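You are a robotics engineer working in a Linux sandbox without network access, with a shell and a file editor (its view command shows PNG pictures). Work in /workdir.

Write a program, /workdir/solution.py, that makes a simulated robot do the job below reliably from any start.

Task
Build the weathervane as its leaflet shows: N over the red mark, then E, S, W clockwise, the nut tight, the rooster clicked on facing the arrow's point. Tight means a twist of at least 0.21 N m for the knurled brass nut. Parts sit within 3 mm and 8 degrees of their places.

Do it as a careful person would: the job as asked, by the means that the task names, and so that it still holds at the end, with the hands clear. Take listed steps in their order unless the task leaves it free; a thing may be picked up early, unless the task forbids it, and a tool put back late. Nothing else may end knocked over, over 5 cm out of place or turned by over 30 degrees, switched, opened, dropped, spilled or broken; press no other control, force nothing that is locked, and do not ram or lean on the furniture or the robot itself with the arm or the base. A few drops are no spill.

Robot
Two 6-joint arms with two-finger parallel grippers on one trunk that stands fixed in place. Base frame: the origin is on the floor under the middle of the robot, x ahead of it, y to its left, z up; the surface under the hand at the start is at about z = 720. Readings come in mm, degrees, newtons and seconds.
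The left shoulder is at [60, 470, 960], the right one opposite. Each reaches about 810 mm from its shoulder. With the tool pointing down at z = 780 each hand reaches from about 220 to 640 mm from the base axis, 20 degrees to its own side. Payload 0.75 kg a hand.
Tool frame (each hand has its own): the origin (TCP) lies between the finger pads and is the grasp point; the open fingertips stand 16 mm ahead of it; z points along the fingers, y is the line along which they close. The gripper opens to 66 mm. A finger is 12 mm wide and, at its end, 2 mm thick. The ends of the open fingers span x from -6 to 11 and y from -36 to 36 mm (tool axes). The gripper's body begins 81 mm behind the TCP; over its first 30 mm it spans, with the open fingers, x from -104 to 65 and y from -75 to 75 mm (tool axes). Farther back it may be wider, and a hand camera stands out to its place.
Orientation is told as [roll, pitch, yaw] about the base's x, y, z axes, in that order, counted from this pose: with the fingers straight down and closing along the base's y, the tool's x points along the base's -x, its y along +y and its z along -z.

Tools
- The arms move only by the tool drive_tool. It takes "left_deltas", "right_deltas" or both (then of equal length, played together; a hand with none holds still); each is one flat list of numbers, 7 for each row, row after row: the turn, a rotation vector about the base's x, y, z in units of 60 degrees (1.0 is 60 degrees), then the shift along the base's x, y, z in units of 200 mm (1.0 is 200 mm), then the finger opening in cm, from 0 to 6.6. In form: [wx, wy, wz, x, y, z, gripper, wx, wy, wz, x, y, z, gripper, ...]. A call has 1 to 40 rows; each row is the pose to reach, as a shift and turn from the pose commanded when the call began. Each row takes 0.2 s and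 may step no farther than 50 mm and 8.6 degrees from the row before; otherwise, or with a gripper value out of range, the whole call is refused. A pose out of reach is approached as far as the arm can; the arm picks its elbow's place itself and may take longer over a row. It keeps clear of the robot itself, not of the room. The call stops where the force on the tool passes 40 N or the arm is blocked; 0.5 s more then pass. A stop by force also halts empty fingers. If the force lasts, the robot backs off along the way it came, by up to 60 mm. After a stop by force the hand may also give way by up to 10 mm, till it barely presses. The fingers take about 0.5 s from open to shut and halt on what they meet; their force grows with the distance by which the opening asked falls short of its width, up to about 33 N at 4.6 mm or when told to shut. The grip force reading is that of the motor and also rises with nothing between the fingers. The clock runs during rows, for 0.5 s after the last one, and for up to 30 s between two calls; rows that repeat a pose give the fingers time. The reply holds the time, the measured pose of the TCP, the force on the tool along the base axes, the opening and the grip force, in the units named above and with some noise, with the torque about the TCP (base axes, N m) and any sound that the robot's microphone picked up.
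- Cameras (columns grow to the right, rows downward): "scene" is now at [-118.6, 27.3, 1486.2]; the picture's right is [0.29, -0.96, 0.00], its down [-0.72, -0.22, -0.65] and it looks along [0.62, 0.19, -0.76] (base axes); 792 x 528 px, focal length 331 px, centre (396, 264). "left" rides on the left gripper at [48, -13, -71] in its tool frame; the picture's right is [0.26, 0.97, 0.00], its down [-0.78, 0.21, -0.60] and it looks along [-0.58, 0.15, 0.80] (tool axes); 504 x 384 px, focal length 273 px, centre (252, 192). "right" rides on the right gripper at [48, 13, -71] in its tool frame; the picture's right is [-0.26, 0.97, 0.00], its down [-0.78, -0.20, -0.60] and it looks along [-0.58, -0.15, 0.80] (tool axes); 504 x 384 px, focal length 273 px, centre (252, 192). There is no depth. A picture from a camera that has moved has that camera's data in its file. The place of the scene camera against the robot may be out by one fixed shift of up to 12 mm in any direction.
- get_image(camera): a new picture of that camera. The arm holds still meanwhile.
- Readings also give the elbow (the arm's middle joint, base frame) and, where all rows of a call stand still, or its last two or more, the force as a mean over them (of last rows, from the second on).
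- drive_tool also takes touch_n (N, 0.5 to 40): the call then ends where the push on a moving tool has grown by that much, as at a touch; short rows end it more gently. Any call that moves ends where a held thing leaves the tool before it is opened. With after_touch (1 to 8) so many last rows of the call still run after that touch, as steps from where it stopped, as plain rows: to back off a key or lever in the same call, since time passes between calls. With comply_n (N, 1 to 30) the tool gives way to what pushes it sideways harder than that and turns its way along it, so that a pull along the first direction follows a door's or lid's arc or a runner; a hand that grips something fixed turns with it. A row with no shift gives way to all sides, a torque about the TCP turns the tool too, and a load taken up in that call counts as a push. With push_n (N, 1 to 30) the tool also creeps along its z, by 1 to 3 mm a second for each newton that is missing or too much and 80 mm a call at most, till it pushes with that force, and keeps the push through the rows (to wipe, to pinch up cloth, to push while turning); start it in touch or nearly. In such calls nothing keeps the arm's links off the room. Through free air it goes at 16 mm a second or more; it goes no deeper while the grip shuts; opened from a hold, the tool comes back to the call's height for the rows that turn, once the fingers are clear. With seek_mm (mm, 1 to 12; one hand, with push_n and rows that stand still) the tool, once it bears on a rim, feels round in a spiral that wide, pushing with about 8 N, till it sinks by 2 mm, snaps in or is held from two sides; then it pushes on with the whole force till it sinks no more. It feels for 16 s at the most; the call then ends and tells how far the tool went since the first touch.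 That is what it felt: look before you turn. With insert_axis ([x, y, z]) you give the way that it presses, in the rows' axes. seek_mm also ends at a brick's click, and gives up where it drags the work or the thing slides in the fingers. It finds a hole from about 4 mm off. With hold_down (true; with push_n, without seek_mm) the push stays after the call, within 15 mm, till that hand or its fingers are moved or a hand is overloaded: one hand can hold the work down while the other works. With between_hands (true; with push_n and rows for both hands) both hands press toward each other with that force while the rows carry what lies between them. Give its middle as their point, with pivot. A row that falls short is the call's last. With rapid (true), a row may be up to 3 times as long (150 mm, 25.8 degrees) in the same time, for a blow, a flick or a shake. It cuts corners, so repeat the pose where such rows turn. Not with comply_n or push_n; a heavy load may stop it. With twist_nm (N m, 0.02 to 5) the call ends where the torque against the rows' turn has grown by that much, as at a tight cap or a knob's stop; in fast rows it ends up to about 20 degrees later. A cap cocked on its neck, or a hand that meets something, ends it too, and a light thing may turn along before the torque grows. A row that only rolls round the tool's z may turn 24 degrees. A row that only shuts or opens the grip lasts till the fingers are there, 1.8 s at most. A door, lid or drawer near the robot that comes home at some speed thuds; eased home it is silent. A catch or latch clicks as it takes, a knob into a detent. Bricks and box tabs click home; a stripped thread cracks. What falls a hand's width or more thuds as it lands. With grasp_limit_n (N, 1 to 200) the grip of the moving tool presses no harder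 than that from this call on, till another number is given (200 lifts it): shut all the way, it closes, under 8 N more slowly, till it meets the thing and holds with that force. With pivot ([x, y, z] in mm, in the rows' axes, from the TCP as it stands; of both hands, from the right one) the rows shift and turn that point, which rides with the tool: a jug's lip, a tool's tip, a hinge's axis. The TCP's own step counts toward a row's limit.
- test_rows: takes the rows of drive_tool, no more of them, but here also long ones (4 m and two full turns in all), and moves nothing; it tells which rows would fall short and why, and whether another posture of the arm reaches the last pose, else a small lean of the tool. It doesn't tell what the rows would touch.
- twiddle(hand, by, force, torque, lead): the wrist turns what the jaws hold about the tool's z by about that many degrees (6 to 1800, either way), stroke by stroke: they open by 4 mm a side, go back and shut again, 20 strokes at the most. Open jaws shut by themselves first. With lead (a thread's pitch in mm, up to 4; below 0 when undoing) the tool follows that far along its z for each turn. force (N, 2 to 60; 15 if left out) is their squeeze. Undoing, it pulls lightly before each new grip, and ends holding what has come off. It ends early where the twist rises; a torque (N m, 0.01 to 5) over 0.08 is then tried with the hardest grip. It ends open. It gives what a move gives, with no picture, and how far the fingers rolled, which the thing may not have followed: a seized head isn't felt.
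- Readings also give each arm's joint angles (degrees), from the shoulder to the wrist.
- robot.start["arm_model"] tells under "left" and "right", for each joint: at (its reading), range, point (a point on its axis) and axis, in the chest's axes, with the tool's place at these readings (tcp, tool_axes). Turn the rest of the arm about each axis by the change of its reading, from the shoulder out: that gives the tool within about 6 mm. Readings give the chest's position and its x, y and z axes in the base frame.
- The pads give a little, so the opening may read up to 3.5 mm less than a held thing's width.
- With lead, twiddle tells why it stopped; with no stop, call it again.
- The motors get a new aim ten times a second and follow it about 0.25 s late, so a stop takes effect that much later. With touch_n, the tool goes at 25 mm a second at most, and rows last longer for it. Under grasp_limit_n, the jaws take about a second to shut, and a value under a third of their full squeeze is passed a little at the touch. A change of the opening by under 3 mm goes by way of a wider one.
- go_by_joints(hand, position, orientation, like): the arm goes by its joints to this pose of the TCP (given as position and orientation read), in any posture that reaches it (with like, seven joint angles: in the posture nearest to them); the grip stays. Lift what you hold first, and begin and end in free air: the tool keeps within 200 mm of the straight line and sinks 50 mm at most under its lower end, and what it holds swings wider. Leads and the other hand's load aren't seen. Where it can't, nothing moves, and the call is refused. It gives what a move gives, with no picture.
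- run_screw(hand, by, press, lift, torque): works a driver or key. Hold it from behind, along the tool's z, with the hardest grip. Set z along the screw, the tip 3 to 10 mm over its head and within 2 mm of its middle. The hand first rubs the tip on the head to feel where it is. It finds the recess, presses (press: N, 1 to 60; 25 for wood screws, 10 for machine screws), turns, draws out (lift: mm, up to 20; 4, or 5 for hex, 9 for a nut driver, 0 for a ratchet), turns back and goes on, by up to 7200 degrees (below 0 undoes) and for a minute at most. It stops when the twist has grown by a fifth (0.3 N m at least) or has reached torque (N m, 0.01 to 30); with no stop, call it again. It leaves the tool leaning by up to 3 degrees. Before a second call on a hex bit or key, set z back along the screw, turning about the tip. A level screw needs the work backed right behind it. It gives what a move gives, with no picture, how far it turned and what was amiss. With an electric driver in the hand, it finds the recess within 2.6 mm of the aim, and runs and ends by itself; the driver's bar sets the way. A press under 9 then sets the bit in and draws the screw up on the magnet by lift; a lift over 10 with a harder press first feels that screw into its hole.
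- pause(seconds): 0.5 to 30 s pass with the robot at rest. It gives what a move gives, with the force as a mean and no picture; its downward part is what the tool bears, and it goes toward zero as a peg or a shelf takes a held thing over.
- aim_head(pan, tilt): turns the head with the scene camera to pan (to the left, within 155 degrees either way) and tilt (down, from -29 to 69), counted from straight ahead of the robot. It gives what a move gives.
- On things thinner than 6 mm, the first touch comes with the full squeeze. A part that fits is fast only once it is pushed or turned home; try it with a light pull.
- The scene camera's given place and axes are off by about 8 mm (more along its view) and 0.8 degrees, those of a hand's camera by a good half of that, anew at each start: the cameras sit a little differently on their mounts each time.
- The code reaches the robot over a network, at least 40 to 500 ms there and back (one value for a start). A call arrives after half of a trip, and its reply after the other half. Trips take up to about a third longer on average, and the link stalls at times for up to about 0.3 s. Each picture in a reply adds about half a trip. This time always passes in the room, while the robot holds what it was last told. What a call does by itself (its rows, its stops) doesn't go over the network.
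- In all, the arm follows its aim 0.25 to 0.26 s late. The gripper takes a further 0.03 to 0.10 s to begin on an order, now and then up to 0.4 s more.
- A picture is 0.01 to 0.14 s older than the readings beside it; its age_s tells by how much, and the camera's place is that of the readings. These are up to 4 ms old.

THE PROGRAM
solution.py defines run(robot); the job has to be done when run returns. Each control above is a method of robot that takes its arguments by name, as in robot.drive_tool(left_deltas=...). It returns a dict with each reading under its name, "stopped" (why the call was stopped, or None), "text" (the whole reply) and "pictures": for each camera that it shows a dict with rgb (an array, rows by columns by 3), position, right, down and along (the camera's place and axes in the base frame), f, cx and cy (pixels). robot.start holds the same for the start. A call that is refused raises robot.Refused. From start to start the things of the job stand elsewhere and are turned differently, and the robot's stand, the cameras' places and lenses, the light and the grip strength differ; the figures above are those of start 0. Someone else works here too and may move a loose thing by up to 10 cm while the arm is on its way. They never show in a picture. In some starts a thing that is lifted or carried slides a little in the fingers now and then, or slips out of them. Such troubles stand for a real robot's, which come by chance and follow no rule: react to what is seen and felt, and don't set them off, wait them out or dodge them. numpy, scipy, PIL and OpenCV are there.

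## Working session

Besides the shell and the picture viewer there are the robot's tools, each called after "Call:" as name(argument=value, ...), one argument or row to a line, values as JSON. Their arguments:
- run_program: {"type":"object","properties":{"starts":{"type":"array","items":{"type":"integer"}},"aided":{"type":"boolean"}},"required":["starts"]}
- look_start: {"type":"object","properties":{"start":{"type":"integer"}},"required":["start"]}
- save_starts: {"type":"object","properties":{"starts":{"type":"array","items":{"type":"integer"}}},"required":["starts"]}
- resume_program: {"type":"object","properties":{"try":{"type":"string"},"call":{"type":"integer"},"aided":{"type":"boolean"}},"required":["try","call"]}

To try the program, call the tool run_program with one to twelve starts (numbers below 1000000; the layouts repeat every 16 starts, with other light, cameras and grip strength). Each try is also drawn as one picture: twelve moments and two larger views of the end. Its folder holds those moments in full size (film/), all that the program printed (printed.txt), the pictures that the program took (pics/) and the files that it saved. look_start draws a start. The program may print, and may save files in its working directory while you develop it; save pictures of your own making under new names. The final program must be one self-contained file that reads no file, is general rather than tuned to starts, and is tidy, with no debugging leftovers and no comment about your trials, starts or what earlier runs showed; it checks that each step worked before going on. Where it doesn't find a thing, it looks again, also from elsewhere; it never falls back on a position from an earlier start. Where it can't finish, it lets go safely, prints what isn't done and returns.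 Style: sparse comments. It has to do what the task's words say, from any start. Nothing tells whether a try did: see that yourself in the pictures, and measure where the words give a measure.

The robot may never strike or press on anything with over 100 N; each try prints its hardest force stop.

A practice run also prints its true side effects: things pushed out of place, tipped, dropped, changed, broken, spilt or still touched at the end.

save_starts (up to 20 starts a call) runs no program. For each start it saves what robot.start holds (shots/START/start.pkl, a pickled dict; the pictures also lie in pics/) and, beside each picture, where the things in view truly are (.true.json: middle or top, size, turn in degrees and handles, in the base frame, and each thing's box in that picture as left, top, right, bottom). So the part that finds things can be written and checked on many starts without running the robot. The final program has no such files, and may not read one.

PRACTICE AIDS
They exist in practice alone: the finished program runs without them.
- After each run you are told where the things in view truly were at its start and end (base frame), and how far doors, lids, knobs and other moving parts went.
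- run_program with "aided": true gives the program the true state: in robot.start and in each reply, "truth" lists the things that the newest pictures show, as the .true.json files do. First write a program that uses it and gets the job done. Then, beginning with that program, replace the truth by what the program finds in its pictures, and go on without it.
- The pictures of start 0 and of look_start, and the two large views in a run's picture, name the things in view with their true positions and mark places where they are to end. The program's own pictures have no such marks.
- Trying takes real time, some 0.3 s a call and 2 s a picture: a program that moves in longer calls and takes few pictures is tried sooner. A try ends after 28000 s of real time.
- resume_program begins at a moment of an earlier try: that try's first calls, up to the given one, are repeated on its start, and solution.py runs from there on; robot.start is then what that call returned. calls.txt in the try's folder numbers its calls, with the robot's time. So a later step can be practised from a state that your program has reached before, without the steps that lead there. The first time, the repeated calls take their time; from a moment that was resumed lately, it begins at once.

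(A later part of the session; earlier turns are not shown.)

```bash
cd /workdir; cat dev/p4_belief.py dev/p6_rig.py
```

```text
# ---------------------------------------------------------------- kinematics

SIDES = {"left": 1, "right": -1}
LOW = np.array([-173.0, -100, 28, -173, -100, -173])
HIGH = np.array([173.0, 70, 140, 173, 123, 173])
RESERVE = np.array([3, 2, 4, 3, 3, 3])
UPPER, FOREARM, HAND = (59.55, 0, 300), 300.0, 199.75
FLANGE = shift(HAND, 0, 0) @ ry(90)
AXES = (2, 1, 1, 0, 1, 0)


def links(q):
    """The frame behind each joint, and the tool's, seen from the shoulder."""
    frames = [rz(q[0])]
    for step in (ry(q[1]), shift(*UPPER) @ ry(q[2] - 90), shift(FOREARM, 0, 0) @ rx(q[3]), ry(q[4]), rx(q[5]), FLANGE):
        frames.append(frames[-1] @ step)
    return frames


def joint_rates(frames):
    axes = np.array([T[:3, k] for T, k in zip(frames, AXES)])
    return np.r_[np.cross([T[:3, 3] for T in frames[:6]], axes).T, axes.T] * DEG


def joints_for(tools):
    """Elbow-up joint angles for tool poses seen from the shoulder; NaN where out of reach."""
    x, y, z = np.moveaxis(tools[..., :3, 3] - HAND * tools[..., :3, 2], -1, 0)
    upper, slant = np.hypot(UPPER[0], UPPER[2]), np.arctan2(UPPER[0], UPPER[2])
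    cosine = (x * x + y * y + z * z - upper ** 2 - FOREARM ** 2) / (2 * upper * FOREARM)
    bend, turn = np.arccos(np.where(np.abs(cosine) < 1, cosine, np.nan)), np.arctan2(y, x)
    lift = np.arctan2(np.hypot(x, y), z) - np.arctan2(FOREARM * np.sin(bend), upper + FOREARM * cosine)
    c, s, up, out = (v[..., None] for v in (np.cos(turn), np.sin(turn), np.cos(lift + bend), np.sin(lift + bend)))
    X, Y, Z = np.moveaxis(tools[..., :3, :3], -2, 0)
    radial, across = c * X + s * Y, c * Y - s * X
    ahead, above = out * radial + up * Z, out * Z - up * radial
    wrist = np.arctan2(across[..., 2], -above[..., 2]), np.arccos(np.clip(ahead[..., 2], -1, 1)), np.arctan2(ahead[..., 1], -ahead[..., 0])
    return np.degrees(np.stack([turn, lift - slant, bend + slant, *wrist], -1))


def strain(q):
    """How awkward postures are: stretched out, near the wrist's dead point or near a limit."""
    under = ((-999, -999, 45, -110, 35, -125) - q) / (1, 1, 13, 40, 12, 25)
    over = (q - (999, 999, 128, 110, 105, 125)) / (1, 1, 12, 40, 10, 25)
    allowed = ((q > LOW + RESERVE) & (q < HIGH - RESERVE)).all(-1)
    return np.where(allowed, (np.maximum(np.maximum(under, over), 0) ** 2).sum(-1), np.inf)


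def pointing(bearing, tilt=0.0, roll=0.0):
    """Fingers down, then tilted toward the bearing."""
    return rz(bearing) @ ry(-tilt) @ rz(roll) @ ry(180)


def backed(tool, distance):
    return tool @ shift(0, 0, -distance)


def raised(pose, height):
    return shift(0, 0, height) @ pose


# ---------------------------------------------------------------- what is known, and how well

class Belief:
    """A Kalman filter over the errors of the arms, of the cameras and of all the parts' poses."""

    def __init__(self):
        self.nodes = []
        self.covariance = np.zeros((0, 0))

    def add(self, node, covariance):
        n = len(self.covariance)
        self.covariance = np.pad(self.covariance, (0, 6))
        self.covariance[n:, n:] = covariance
        self.nodes.append(node)
        return slice(n, n + 6)

    def between(self, viewer, node):
        """The node's pose in the viewer's frame, and its rates under the state's errors."""
        pose = node.pose()
        if viewer is None:
            return pose, adjoint(inv(pose)) @ node.rates()
        return inv(viewer.pose()) @ pose, adjoint(inv(pose)) @ (node.rates() - viewer.rates())

    def predict(self, viewer, node):
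        pose, H = self.between(viewer, node)
        return pose, H @ self.covariance @ H.T + 1e-9 * np.eye(6)

    def absorb(self, H, information, pull):
        across = self.covariance @ H.T
        gain = across @ np.linalg.inv(np.eye(len(H)) + information @ H @ across)
        self.covariance = self.covariance - gain @ information @ across.T
        self.covariance = (self.covariance + self.covariance.T) / 2
        step = gain @ pull
        for node in self.nodes:
            node.correct(step[node.slot])

    def observe(self, viewer, node, fit, noise):
        """Takes in a fit that was made with this belief, widened by the noise, as its prior."""
        pose, H = self.between(viewer, node)
        prior = H @ self.covariance @ H.T + noise
        offset = untwist(inv(pose) @ fit.pose)
        soften = np.linalg.inv(np.eye(6) + fit.information @ noise)
        self.absorb(H, soften @ fit.information, soften @ (fit.information @ offset + np.linalg.solve(prior, offset)))

    def expect(self, viewer, node, pose, covariance):
        """Takes in that the node stands at this pose in the viewer's frame."""
        now, H = self.between(viewer, node)
        information = np.linalg.inv(covariance)
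        self.absorb(H, information, information @ untwist(inv(now) @ pose))


class Node:
    """A frame whose pose in its parent (None: the room) is uncertain."""

    def __init__(self, belief, parent, local, covariance):
        self.belief, self.parent, self.local = belief, parent, local
        self.slot = belief.add(self, covariance)

    def pose(self):
        return self.local if self.parent is None else self.parent.pose() @ self.local

    def own_rates(self):
        return adjoint(self.pose())

    def rates(self):
        J = np.zeros((6, len(self.belief.covariance))) if self.parent is None else self.parent.rates()
        J[:, self.slot] = self.own_rates()
        return J

    def correct(self, step):
        self.local = self.local @ twist(step)

    def loosen(self, covariance):
        self.belief.covariance[self.slot, self.slot] += covariance

    def fade(self, kept, covariance):
        self.belief.covariance[self.slot] *= kept
        self.belief.covariance[:, self.slot] *= kept
        self.loosen((1 - kept ** 2) * covariance)

    def put(self, parent, local, covariance):
        self.parent, self.local = parent, local
        self.fade(0.0, covariance)

    def attach(self, parent):
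        self.local, H = self.belief.between(parent, self)
        self.parent = parent
        P = self.belief.covariance
        P[self.slot] = H @ P
        P[:, self.slot] = P @ H.T

    def rides(self, other):
        return self.parent is other or (self.parent is not None and self.parent.rides(other))


class Joints(Node):
    """An arm's six joints, whose readings are off by fixed angles."""

    def __init__(self, belief, parent):
        super().__init__(belief, parent, np.eye(4), np.diag(np.array([0.8, 0.8, 0.8, 2.6, 2.6, 2.6]) ** 2))
        self.offsets = np.zeros(6)
        self.read(np.zeros(6))

    def read(self, q):
        self.q = q
        self.frames = links(q + self.offsets)
        self.local = self.frames[-1]

    def own_rates(self):
        return adjoint(self.parent.pose()) @ joint_rates(self.frames)

    def correct(self, step):
        self.offsets = self.offsets + step
        self.read(self.q)


# ---------------------------------------------------------------- both arms among the parts

SURE, CLEAR = 0.42, 0.6
FIT_NOISE, ROUGH_NOISE = spread(0.15, 0.2, 0.2, 0.2), spread(0.8, 0.8, 0.6, 1.5)
SIGHT = unit((0.0, 0.25, 1.0))
LOOKOUTS = np.array([pointing(bearing, tilt, roll) for bearing in range(0, 360, 15) for tilt in range(0, 76, 15)
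                     for roll in ((0, 180, 90, -90) if tilt else (0,))])
SWEEP = np.array([1, 1, 0.8, 0.4, 0.4, 0.2])
DODGES = ((0, 4), (0, 9), (0, 18), (0, 30), (0, 45), (6, 0), (-6, 0), (8, 14), (-8, 14))
DETOURS = ((50, 0, 0), (110, 0, 0), (0, 50, 0), (0, 120, 0), (0, 220, 30), (70, 90, 0), (0, 30, 90), (0, 150, 120), (-12, 25, 0))


class Part(Node):
    def __init__(self, belief, name):
        super().__init__(belief, None, np.eye(4), np.zeros((6, 6)))
        self.name, self.shape = name, SHAPES[name]
        self.known = self.built = self.lost = False
        self.tried = []

    def set(self, parent, local, covariance):
        self.put(parent, local, covariance)
        self.known = True

    def lose(self):
        self.attach(None)
        self.known, self.built, self.lost = self.name == "base", False, True


class Room:
    """What one arm has to keep clear of, as things stand now or in a scene (poses by name).

    During a search, so are the spaces in which a missing part could be.
    """

    def __init__(self, rig, arm, scene=None, others=(None,)):
        self.arm = arm
        scene = scene or {p.name: p.pose() for p in rig.known() if not p.rides(arm.tool)}
        things = [(UNSEEN, scene["board"], 0), (VANE_SPACE, rig.parts["base"].pose(), 0)][:rig.searching * (1 + bool(rig.stack()))]
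        things += [(SHAPES[name], pose, 0) for name, pose in scene.items()]
        things += [(TABLE_TOP, np.eye(4), 0), (TRUNK_PLATE, np.eye(4), 5), (CLUTTER, scene["board"], 0)]
        things += [(shape, pose, 15) for q in others for shape, pose in rig.other(arm).solids(q)]
        self.things = [(shape, inv(pose), extra) for shape, pose, extra in things]
        corners = [(apply(pose, shape.corners), extra) for shape, pose, extra in things]
        self.low = np.array([c.min(0) - extra for c, extra in corners])
        self.high = np.array([c.max(0) + extra for c, extra in corners])

    def near(self, points, limits):
        return np.flatnonzero(((points.min(0) < self.high + limits) & (points.max(0) > self.low - limits)).all(1))

    def gap(self, points, limit):
        for k in self.near(points, limit):
            shape, back, extra = self.things[k]
            limit = shape.gap(apply(back, points), limit + extra) - extra
        return limit

    def gaps(self, q, limits):
        """How far the arm (first row) and what it holds stay from each thing, up to the limits."""
        arm, frames = self.arm, self.arm.frames(q)
        bodies = [arm.skin(frames, max(arm.opening, arm.asked))]
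        bodies += [apply(frames[6] @ arm.held.local, arm.held.shape.points[::3])] if arm.held else []
        gaps = limits + np.zeros((len(bodies), len(self.things)))
        for row, points in zip(gaps, bodies):
            for k in self.near(points, row[:, None]):
                shape, back, extra = self.things[k]
                row[k] = shape.gap(apply(back, points), row[k] + extra) - extra
        return gaps

    def route(self, goal, margin):
        """Postures by way of which the arm gets to the goal, or None; the margin is kept but from things near either end."""
        arm = self.arm
        ends = [(arm.frames(q)[6], self.gaps(q, margin + 2)) for q in (arm.q, goal)]

        def clear(q):
            tool = arm.frames(q)[6]
            least = np.min([gaps - 2 + margin / 150 * apart(tool, end)[0] for end, gaps in ends], 0).clip(max=margin)
            return (self.gaps(q, least) > least - 0.01).all()

        stops = [arm.q, goal, arm.home]
        for q, (tool, _) in zip(stops[:2], ends):
            inward = unit((arm.origin - tool)[:3, 3] * (1, 1, 0))
            stops += [q + (aside, -lift, 0, 0, 0, 0) for aside, lift in DODGES]
            stops += list(arm.solve([shift(*inward * home) @ raised(backed(tool, back), up) for back, up, home in DETOURS]))
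        stops = np.array(stops[:2] + [q for q in stops[2:] if strain(q) < np.inf])
        lengths = np.linalg.norm((stops[:, None] - stops) * SWEEP, axis=2)
        costs, passed = lengths + 6, set()
        while True:
            before, chain = dijkstra(costs, indices=0, return_predecessors=True)[1], [1]
            while chain[-1] > 0:
                chain.append(before[chain[-1]])
            if chain[-1] < 0:
                return None
            for a, b in set(zip(chain, chain[1:])) - passed:
                way = np.linspace(stops[a], stops[b], int(lengths[a, b] / 2.5) + 3)
                if not all(clear(q) for k in (2, 0, 1, 3) for q in way[k::4]):
                    costs[a, b] = costs[b, a] = np.inf
                    break
                passed.add((a, b))
            else:
                return list(stops[chain[-2::-1]])


class Rig:
    def __init__(self, robot):
        self.robot, self.belief = robot, Belief()
        self.trunk = Node(self.belief, None, np.eye(4), spread(0.01, 5, 0.3, 0.01))
        self.arms = [Arm(self, side) for side in SIDES]
        self.parts = {name: Part(self.belief, name) for name in SHAPES}
        self.searching, self.heard = False, ""

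    def call(self, name, **arguments):
        try:
            reply = getattr(self.robot, name)(**arguments)
        except self.robot.Refused as refusal:
            raise Trouble("%s was refused: %s" % (name, refusal)) from None
        self.heard += " ".join(line for line in reply["text"].splitlines() if line.startswith("heard"))
        for arm in self.arms:
            arm.note(reply)
        return reply

    def other(self, arm):
        return self.arms[arm is self.arms[0]]

    def known(self):
        return [part for part in self.parts.values() if part.known]

    def scene(self):
        return {part.name: part.pose() for part in self.known()}

    def covers(self, camera, *but):
        back = inv(camera)
        things = [(p.shape, p.pose(), 0.0 if p.name == "board" else 0.6) for p in self.known() if p not in but]
        things += [(shape, pose, 1.2) for arm in self.arms for shape, pose in arm.solids()]
        return [(shape, back @ pose, margin) for shape, pose, margin in things]

    def snap(self, arm):
        view = View(self.robot.get_image(camera=arm.side)["pictures"][arm.side])
        arm.note_picture(view)
        return view

    def fit(self, camera, view, part, least=SURE, share=0.0, doubt=None, shape=None, noise=FIT_NOISE, but=()):
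        """Fits a part (or a shape in its frame) near where it is expected, and believes a good enough fit.

        If it fits much better when the doubt is added, it has shifted by that much.
        """
        shape = shape or part.shape
        centred = adjoint(shift(*shape.points.mean(0)))
        noise = centred @ noise @ centred.T
        prior, covariance = self.belief.predict(camera, part)
        covers = self.covers(camera.pose(), part, *but)
        found = measure(view, shape, prior, covariance + noise, covers)
        if found is None or found.trace.share < share:
            return None
        if doubt is not None and found.score < 0.8:
            far = measure(view, shape, prior, covariance + noise + doubt, covers)
            if far and far.score > max(found.score + 0.07, 0.5) and far.trace.length > 0.7 * found.trace.length:
                part.loosen(doubt)
                found = far
        if found.score > least:
            self.belief.observe(camera, part, found, noise)
        return found

    def stack(self):
        """The names of the parts that are on the base and can hardly move against it."""
        return tuple(name for name in STACK if self.parts[name].built and name != "nut")

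    def fit_vane(self, camera, view, least=0.5, share=0.3, doubt=None):
        """Fits the base together with its stack, which is hard to mistake even from far off."""
        return self.fit(camera, view, self.parts["base"], least, share, doubt, assembly(self.stack()), ROUGH_NOISE,
                        [self.parts[name] for name in self.stack()])

    def fit_fingers(self, arm, view):
        fingers = Shape([FINGERS[s].solids[0] + (0, s * arm.opening / 2, 0) for s in (-1, 1)],
                        [(WINDOWS[s] + (0, s * arm.opening / 2, 0), (0, -s, 0)) for s in (-1, 1)], 1.0)
        prior, covariance = self.belief.predict(arm.camera, arm.tool)
        found = measure(view, fingers, prior, covariance + 4 * FIT_NOISE)
        if found and found.score > 0.5:
            self.belief.observe(arm.camera, arm.tool, found, 4 * FIT_NOISE)
        return found

    def travel(self, arm, goal):
        """Swings the arm to a posture, around whatever stands in the way."""
        if np.isnan(goal).any():
            raise Trouble("the %s arm can't reach there" % arm.side)
        for _ in range(3):
            room = Room(self, arm)
            way = next(filter(None, (room.route(goal, margin) for margin in (30, 15, 7, 3))), None)
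            if way is None:
                raise Trouble("the %s arm has no clear way" % arm.side)
            if arm.swing(way):
                return
            if arm.stopped:
                break
        raise Trouble("the %s arm was stopped on its way" % arm.side)

    def park(self, arm):
        if np.abs(arm.q - arm.home).max() > 5:
            self.travel(arm, arm.home)

    def viewpoints(self, arm, points, distances, wish, but=(), others=(None,)):
        """Postures from which the hand's camera sees the points, best first; wish rates lines of sight."""
        room, mount = Room(self, arm, others=others), arm.camera.local
        sights = np.tile(LOOKOUTS[:, :3, :3] @ mount[:3, :3] @ SIGHT, (len(distances), 1))
        rank = np.repeat(np.arange(len(distances)), len(LOOKOUTS))
        eyes = np.mean(points, 0) - np.array(distances)[rank, None] * sights
        tools = np.tile(LOOKOUTS, (len(distances), 1, 1))
        tools[:, :3, 3] = eyes - tools[:, :3, :3] @ mount[:3, 3]
        postures = arm.solve(tools)
        costs = 0.4 * strain(postures) + wish(sights) + 0.7 * rank + np.nan_to_num(np.abs(postures - arm.q).max(1)) / 150
        things = [(p.shape, inv(p.pose())) for p in self.known() if p not in but]
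        things += [(shape, inv(pose)) for shape, pose in self.other(arm).solids()]
        checked = np.zeros(len(costs), bool)
        while np.isfinite(costs.min()):
            k = costs.argmin()
            if checked[k]:
                costs[k] = np.inf
                yield postures[k]
            elif room.gap(arm.skin(arm.frames(postures[k]), OPEN), 22) < 22:
                costs[k] = np.inf
            else:
                hidden = np.any([shape.hides(apply(back, eyes[k]), apply(back, points), -0.3) for shape, back in things], 0)
                costs[k], checked[k] = costs[k] + 6 * hidden.mean(), True

    def face(self, arm, *arguments, **options):
        """Brings the hand's camera to the best viewpoint that it can get to."""
        arm.asked = OPEN
        for q in islice(self.viewpoints(arm, *arguments, **options), 4):
            way = Room(self, arm).route(q, 25)
            if way:
                return arm.swing(way)
        return False
```

```bash
cd /workdir; cat dev/p5_arm.py; cat dev/y7.py dev/y1.py dev/ck.py; sed -n 1,30p dev/p0_head.py
```

```text
# ---------------------------------------------------------------- one arm

OPEN = 66.0
FLEX = spread(0.45, 0.45, 0.12, 0.12)
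FRICTION = np.array([0.17, 1.1, 0.42, 0.13, 0.22, 0.2])
SOFTNESS = np.array([0.0, 0.2, 0.09, 0.4, 0.2, 0.0])
MASSES = ((1, 0.79, (20, 0, 207)), (2, 0.32, (105, 0, 0)), (3, 0.41, (-50, 0, 0)), (4, 0.12, (46, 0, 0)), (5, 0.6, (100, 0, 10)))


class Trouble(Exception):
    """A step didn't work out."""


def sag(q):
    """How far the arm's own weight bends each joint, in degrees."""
    frames = links(q)
    rates, torque = joint_rates(frames) / DEG, np.zeros(6)
    for link, mass, centre in MASSES:
        x, y, _ = apply(frames[link], centre)
        torque[:link + 1] -= (mass * 9.81e-3 * (rates[2] + rates[3] * y - rates[4] * x))[:link + 1]
    return SOFTNESS * torque


class Arm:
    def __init__(self, rig, side):
        self.rig, self.side, self.sign = rig, side, SIDES[side]
        self.mirror = np.array([-1, 1, 1, -1, 1, -1]) if side == "left" else np.ones(6)
        self.origin = shift(60, 470 * self.sign, 960)
        start = rig.robot.start
        self.mount = inv(self.reading(start)) @ camera_pose(start["pictures"][side])
        self.stand = Node(rig.belief, rig.trunk, self.origin, spread(3, 2, 0.3, 0.1))
        self.joints = Joints(rig.belief, self.stand)
        self.flange = Node(rig.belief, self.joints, np.eye(4), spread(1, 1, 0.25, 0.25))
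        self.tool = Node(rig.belief, self.flange, np.eye(4), FLEX)
        self.camera = Node(rig.belief, self.tool, self.mount, spread(3, 4.5, 0.5, 0.5))
        self.home = np.array([-20.0 * self.sign, -25, 100, 0, 85, -20.0 * self.sign])
        self.asked = self.opening = self.gripped = OPEN
        self.way, self.bias, self.band = np.zeros(6), np.zeros(6), FRICTION.copy()
        self.aim = self.wanted = self.held = self.plan = None
        self.stopped = ""
        self.overlap, self.difference = 0.05 * np.eye(6), np.zeros((6, 2))
        self.note(start)

    def reading(self, reply):
        roll, pitch, yaw = reply[self.side + "_orientation"]
        return shift(*reply[self.side + "_position"]) @ rz(yaw) @ ry(pitch) @ rx(roll) @ ry(180)

    def note(self, reply):
        self.reply, self.opening = reply, reply[self.side + "_opening"]
        read = self.reading(reply)
        way, turn = (np.c_[np.eye(3), read[:3, :3]] @ np.linalg.solve(self.overlap, self.difference)).T
        told = frame(read[:3, 3] + way, rot(turn) @ read[:3, :3])
        self.note_pose(told, np.delete(reply[self.side + "_joint angles"], 2) * self.mirror, 0.05)

    def note_picture(self, view):
        """Takes the pose from a picture's data, and learns how the readings differ from that."""
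        told, read = view.told @ inv(self.mount), self.reading(self.reply)
        rates = np.c_[np.eye(3), read[:3, :3]]
        self.overlap += rates.T @ rates
        self.difference += rates.T @ np.c_[(told - read)[:3, 3], rotvec(told @ inv(read))]
        self.note_pose(told, self.q, 0.3)

    def note_pose(self, told, q, doubt):
        """Joint angles from the tool's pose, which is read more finely than they are."""
        weights = np.array([1, 1, 1, 1500, 1500, 1500]) / 0.05
        guess = q
        for _ in range(2):
            frames = links(q)
            A = adjoint(inv(frames[-1])) @ joint_rates(frames) * weights[:, None]
            miss = untwist(inv(self.origin @ frames[-1]) @ told) * weights
            q = q + np.linalg.solve(A.T @ A + np.eye(6) / doubt ** 2, A.T @ miss + (guess - q) / doubt ** 2)
        self.tool.fade(np.exp(-np.linalg.norm(q - self.joints.q) / 25), FLEX)
        self.joints.read(q)

    @property
    def q(self):
        return self.joints.q

    def frames(self, q):
        """Where the links and the tool truly are at these readings."""
        stand = self.stand.pose()
        frames = [stand @ T for T in links(q + self.joints.offsets)]
        return frames[:6] + [frames[6] @ self.flange.local @ self.tool.local]

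    def solve(self, tools):
        """The joint readings at which the tool truly has these poses; NaN where out of reach."""
        q = joints_for(inv(self.stand.pose()) @ np.asarray(tools) @ inv(self.flange.local @ self.tool.local)) - self.joints.offsets
        return np.where(((q > LOW) & (q < HIGH)).all(-1, keepdims=True), q, np.nan)

    def line(self, poses, step):
        """Joint angles along straight lines through the poses, or None if the arm can't keep to them."""
        tools = [poses[0]]
        for a, b in zip(poses, poses[1:]):
            distance, angle = apart(a, b)
            tools += blend(a, b, int(max(distance / step, angle / 4)) + 1)
        path = self.solve(tools)
        return path if (np.abs(np.diff(path, axis=0)) < 8 + step).all() else None

    def skin(self, frames, opening):
        fingers = [FINGER_SKIN[s] + (0, s * opening / 2, 0) for s in (-1, 1)]
        return np.r_[apply(frames[6], np.concatenate(fingers + [BODY_SKIN[self.sign]])), apply(frames[2], LIMB_SKIN)]

    def solids(self, q=None):
        frames = self.frames(self.q if q is None else q)
        fingers = [(shapes[s], frames[6] @ shift(0, s * self.opening / 2, 0)) for shapes in (FINGERS, KNUCKLES) for s in (-1, 1)]
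        return fingers + [(HOUSING, frames[6]), (LIMB, frames[2])]

    def anchor(self):
        """Commands the present pose outright, so that the commanded pose is known again."""
        self.aim = self.origin @ links(self.q - sag(self.q))[-1]
        angles = Rotation.from_matrix((self.aim @ ry(180))[:3, :3]).as_euler("xyz", degrees=True)
        self.way[:], self.bias[:], self.wanted = 0, 0, self.q
        try:
            self.rig.call("go_by_joints", hand=self.side, position=self.aim[:3, 3].tolist(), orientation=angles.tolist(),
                          like=[float(a) for a in self.reply[self.side + "_joint angles"]])
        except Trouble:
            self.aim = self.reading(self.reply)

    def send(self, aims, **options):
        for k in range(0, len(aims), 40):
            rows = [np.r_[rotvec(T @ inv(self.aim)) / DEG / 60, (T - self.aim)[:3, 3] / 200, self.asked / 10] for T in aims[k:k + 40]]
            reply = self.rig.call("drive_tool", **{self.side + "_deltas": np.ravel(rows).tolist()}, **options)
            self.aim, self.stopped = aims[k + len(rows) - 1], reply["stopped"] or ""
            short = self.stopped or "out of reach" in reply["text"]
            if short:
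                self.anchor()
            self.check_hold()
            if short:
                return False
        return True

    def check_hold(self):
        if self.held and self.opening < self.gripped - max(2.5, 0.25 * self.gripped):
            part, self.held = self.held, None
            part.lose()
            raise Trouble("the %s slipped out of the %s hand" % (part.name, self.side))

    def follow(self, path, free=True, hold=1, **options):
        """The joints' friction alone can set off a force stop, so a free move goes on after one, and more slowly."""
        for _ in range(3):
            if self.drive(path, free, hold, **options):
                return True
            if not free or "force" not in self.stopped:
                break
            rest = [self.q, *path[np.linalg.norm(np.array(path) - self.q, axis=1).argmin():]]
            path = [q for a, b in zip(rest, rest[1:]) for q in ((a + b) / 2, b)]
        return False

    def drive(self, path, free, hold, **options):
        """Drives through joint angles, commanding beyond them by each joint's sag and friction."""
        aims, q = [self.aim], self.q if free else self.wanted
        for goal in path:
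            self.way = np.clip(self.way + (goal - q) / 0.06, -1, 1)
            self.bias *= np.exp(-np.linalg.norm(goal - q) / 60)
            aim = self.origin @ links(goal - sag(goal) - self.bias + self.band * self.way)[-1]
            distance, angle = apart(aims[-1], aim)
            aims += blend(aims[-1], aim, int(max(distance / 48, angle / 8.3)) + 1)
            q = goal
        self.wanted = q
        if not self.send(aims[1:] + aims[-1:] * hold, **options):
            return False
        if free:
            miss = np.clip(self.q - q, -0.6, 0.6)
            self.bias += 0.5 * miss
            self.band = np.clip(self.band - 0.12 * miss * self.way, 0.7 * FRICTION, 1.4 * FRICTION)
        return True

    def swing(self, waypoints):
        path = [self.q]
        for q in waypoints:
            tools = [links(p)[-1] for p in np.linspace(path[-1], q, 7)]
            count = 6 * max(max(d / 32, a / 7) for d, a in map(apart, tools, tools[1:]))
            count = max(count, abs(q[2] - path[-1][2]) / 2.5 * (min(q[2], path[-1][2]) < 42))
            path += [*np.linspace(path[-1], q, int(max(count, np.abs(q - path[-1]).max() / 9)) + 2)[1:], q]
        return self.follow(path[1:-1])

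    def slide(self, *poses, step=8.0, free=True):
        path = self.line([self.frames(self.q if free else self.wanted)[6], *poses], step)
        return path is not None and self.follow(path[1:], free)

    def settle(self, tool, point=(0, 0, 0), level=0.4, upright=1.5, tries=5):
        """Brings a point of the tool's frame to its place, mainly by the joints that stick least."""
        tolerance = np.array([level, level, upright, 1.0 * DEG, 1.0 * DEG, 1.0 * DEG])
        effort = np.array([1.0, 0.12, 0.2, 0.5, 1.0, 1.0])
        for _ in range(tries):
            frames = self.frames(self.q)
            here = apply(frames[6], point)
            miss = np.r_[apply(tool, point) - here, rotvec(tool @ inv(frames[6]))] / tolerance
            if max(np.hypot(*miss[:2]), np.abs(miss[2:]).max()) < 1:
                return True
            A, ease = adjoint(shift(*-here)) @ joint_rates(frames) / tolerance[:, None], effort
            damping = 0.35 / max(1, abs(miss[2]) / 2) ** 2 * np.eye(6)
            for _ in range(3):
                step = ease * np.linalg.solve((A * ease).T @ (A * ease) + damping, (A * ease).T @ miss)
                ease = np.where((step * self.way < 0) & (FRICTION > 0.4), 0.3 * effort, ease)
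            step[1:3] *= np.abs(step[1:3]) > np.where(step * self.way < 0, 0.15, 0.03)[1:3]
            self.way[1:3] *= np.where(step[1:3], 1, 0.6)
            if np.abs(step).max() > 12 or not self.follow([self.q + step], hold=4):
                break
        return False

    def press(self, force, **options):
        """Lets the robot push the tool straight down by feel; rows that stand still keep it at that."""
        rows = [0, 0, 0, 0, 0, 0, self.asked / 10] * 2
        reply = self.rig.call("drive_tool", **{self.side + "_deltas": rows}, push_n=force, insert_axis=[0, 0, -1], **options)
        self.anchor()
        self.check_hold()

    def relax(self):
        """Stops pushing: commands the pose at which the arm now stands."""
        self.way[:] = 0
        self.follow([self.q])

    def grip(self, opening):
        self.asked = float(np.clip(opening, 0, OPEN))
        self.send([self.aim] * 2)
import sys; sys.path.insert(0,'/workdir/dev')
from rp import *
class Stop(BaseException): pass
def stock(run,k):
    d=sorted(glob.glob('/workdir/runs/%s*'%run))[0]; G={'__name__':'x'}; os.chdir('/tmp')
    src=''.join(open(f).read() for f in sorted(glob.glob('/workdir/dev/p[0-9]_*.py'))+['/workdir/dev/harness.py','/workdir/dev/m.py'])
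    exec(compile(src,'sol','exec'),G); L=pickle.load(open(d+'/log.pkl','rb'))
    tape=Tape(L,0); rec=G['Rec'](tape); G['instrument'](rec)
    if os.path.exists('trace.txt'): os.remove('trace.txt')
    b=G['Builder'](rec); rec.rig=tape.rig=b.rig
    G['restore_job'](rec,b,d+'/ck_%d.pkl'%k); tape.i=rec.n
    f=G['Finder'].take_stock
    def ts(s): f(s); raise Stop
    G['Finder'].take_stock=ts
    try:
        for j,step in enumerate(b.steps()):
            if j>=min(k,2): step()
    except Stop: pass
    except Exception as e: print('ended',repr(e))
    for l in open('/tmp/trace.txt'):
        if any(w in l for w in ('found','seek','BUG','cands','Error')): print(l.strip()[:60],'...',l.strip()[-70:])
for run,k in eval(sys.argv[1]): print(run); stock(run,k)
import sys; sys.path.insert(0,'/workdir/dev')
from rp import *
class Stop(BaseException): pass
def stock(run,k,nth=1,own=True):
    """state right after relocate() in the nth take_stock of step k"""
    d=sorted(glob.glob('/workdir/runs/%s*'%run))[0]; G={'__name__':'x'}; os.chdir('/tmp')
    src=open(d+'/solution.py').read()
    exec(compile(src,'sol','exec'),G); L=pickle.load(open(d+'/log.pkl','rb'))
    tape=Tape(L,0); rec=G['Rec'](tape); G['instrument'](rec)
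    if os.path.exists('trace.txt'): os.remove('trace.txt')
    b=G['Builder'](rec); rec.rig=tape.rig=b.rig
    G['restore_job'](rec,b,d+'/ck_%d.pkl'%k); tape.i=rec.n
    f=G['Finder'].relocate; c=[0]
    def rel(s):
        c[0]+=len(s.shots)>4
        if c[0]==nth and len(s.shots)>4: raise Stop
        f(s)
    G['Finder'].relocate=rel
    try:
        for j,step in enumerate(b.steps()):
            if j>=min(k,2): step()
    except Stop: pass
    G['Finder'].relocate=f
    return b,rec,G
if __name__=='__main__':
    b,rec,G=stock('027_start106',6); globals().update(G); f=b.finder
    print(rec.n,len(f.shots)); f.relocate()
    F=[]
    for name in 'NESW':
        part=b.parts[name]; row=[]
        for shot in f.shots:
            covers=[c for c in shot.covers if c[0] is not part.shape]; P=inv(shot.camera)@part.pose()
            a=measure(shot.view,part.shape,P,spread(.8,.8,1,1.5),covers); w=measure(shot.view,part.shape,P,spread(3,1.5,1.5,2),covers)
            row.append('-' if not a else '%d/%d/%.0f(%d)'%(100*a.score,a.trace.length,np.linalg.norm(P[:3,3]),100*w.score if w else 0))
            if a and name in 'NS': F.append((f.shots.index(shot),shot.view,part,P,None,w,part.shape,covers))
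        print(name,row)
    mont([pic(G,e,4,32) for e in F],'/workdir/pics/a.png',6,1)
"""b=load('023_start34',14): current code, state of a checkpoint, no robot"""
import glob,pickle,os,sys,time
exec(compile(''.join(open(f).read() for f in sorted(glob.glob('/workdir/dev/p[0-9]_*.py'))+['/workdir/dev/harness.py']),'sol','exec'),globals())
class Dummy:
    Refused=type('Refused',(Exception,),{})
def load(run,k):
    path='/workdir/runs/%s/ck_%d.pkl'%(run,k); d=Dummy(); d.start=pickle.load(open(path,'rb'))['start']; rec=Rec(d); b=Builder(rec); os.chdir('/tmp'); restore_job(rec,b,path); b.rec=rec; return b
import math
from contextlib import suppress
from functools import cache, partial
from itertools import cycle, islice, product

import cv2
import numpy as np
from scipy.optimize import linear_sum_assignment
from scipy.sparse.csgraph import dijkstra
from scipy.spatial import cKDTree
from scipy.spatial.transform import Rotation

DEG = np.pi / 180
UP = np.array([0.0, 0.0, 1.0])


def unit(v):
    v = np.asarray(v, float)
    return v / (np.linalg.norm(v, axis=-1, keepdims=True) + 1e-12)


def wrap(angle, period=360.0):
    return (angle + period / 2) % period - period / 2


def rot(v):
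    return cv2.Rodrigues(np.asarray(v, float))[0]


def rotvec(R):
```

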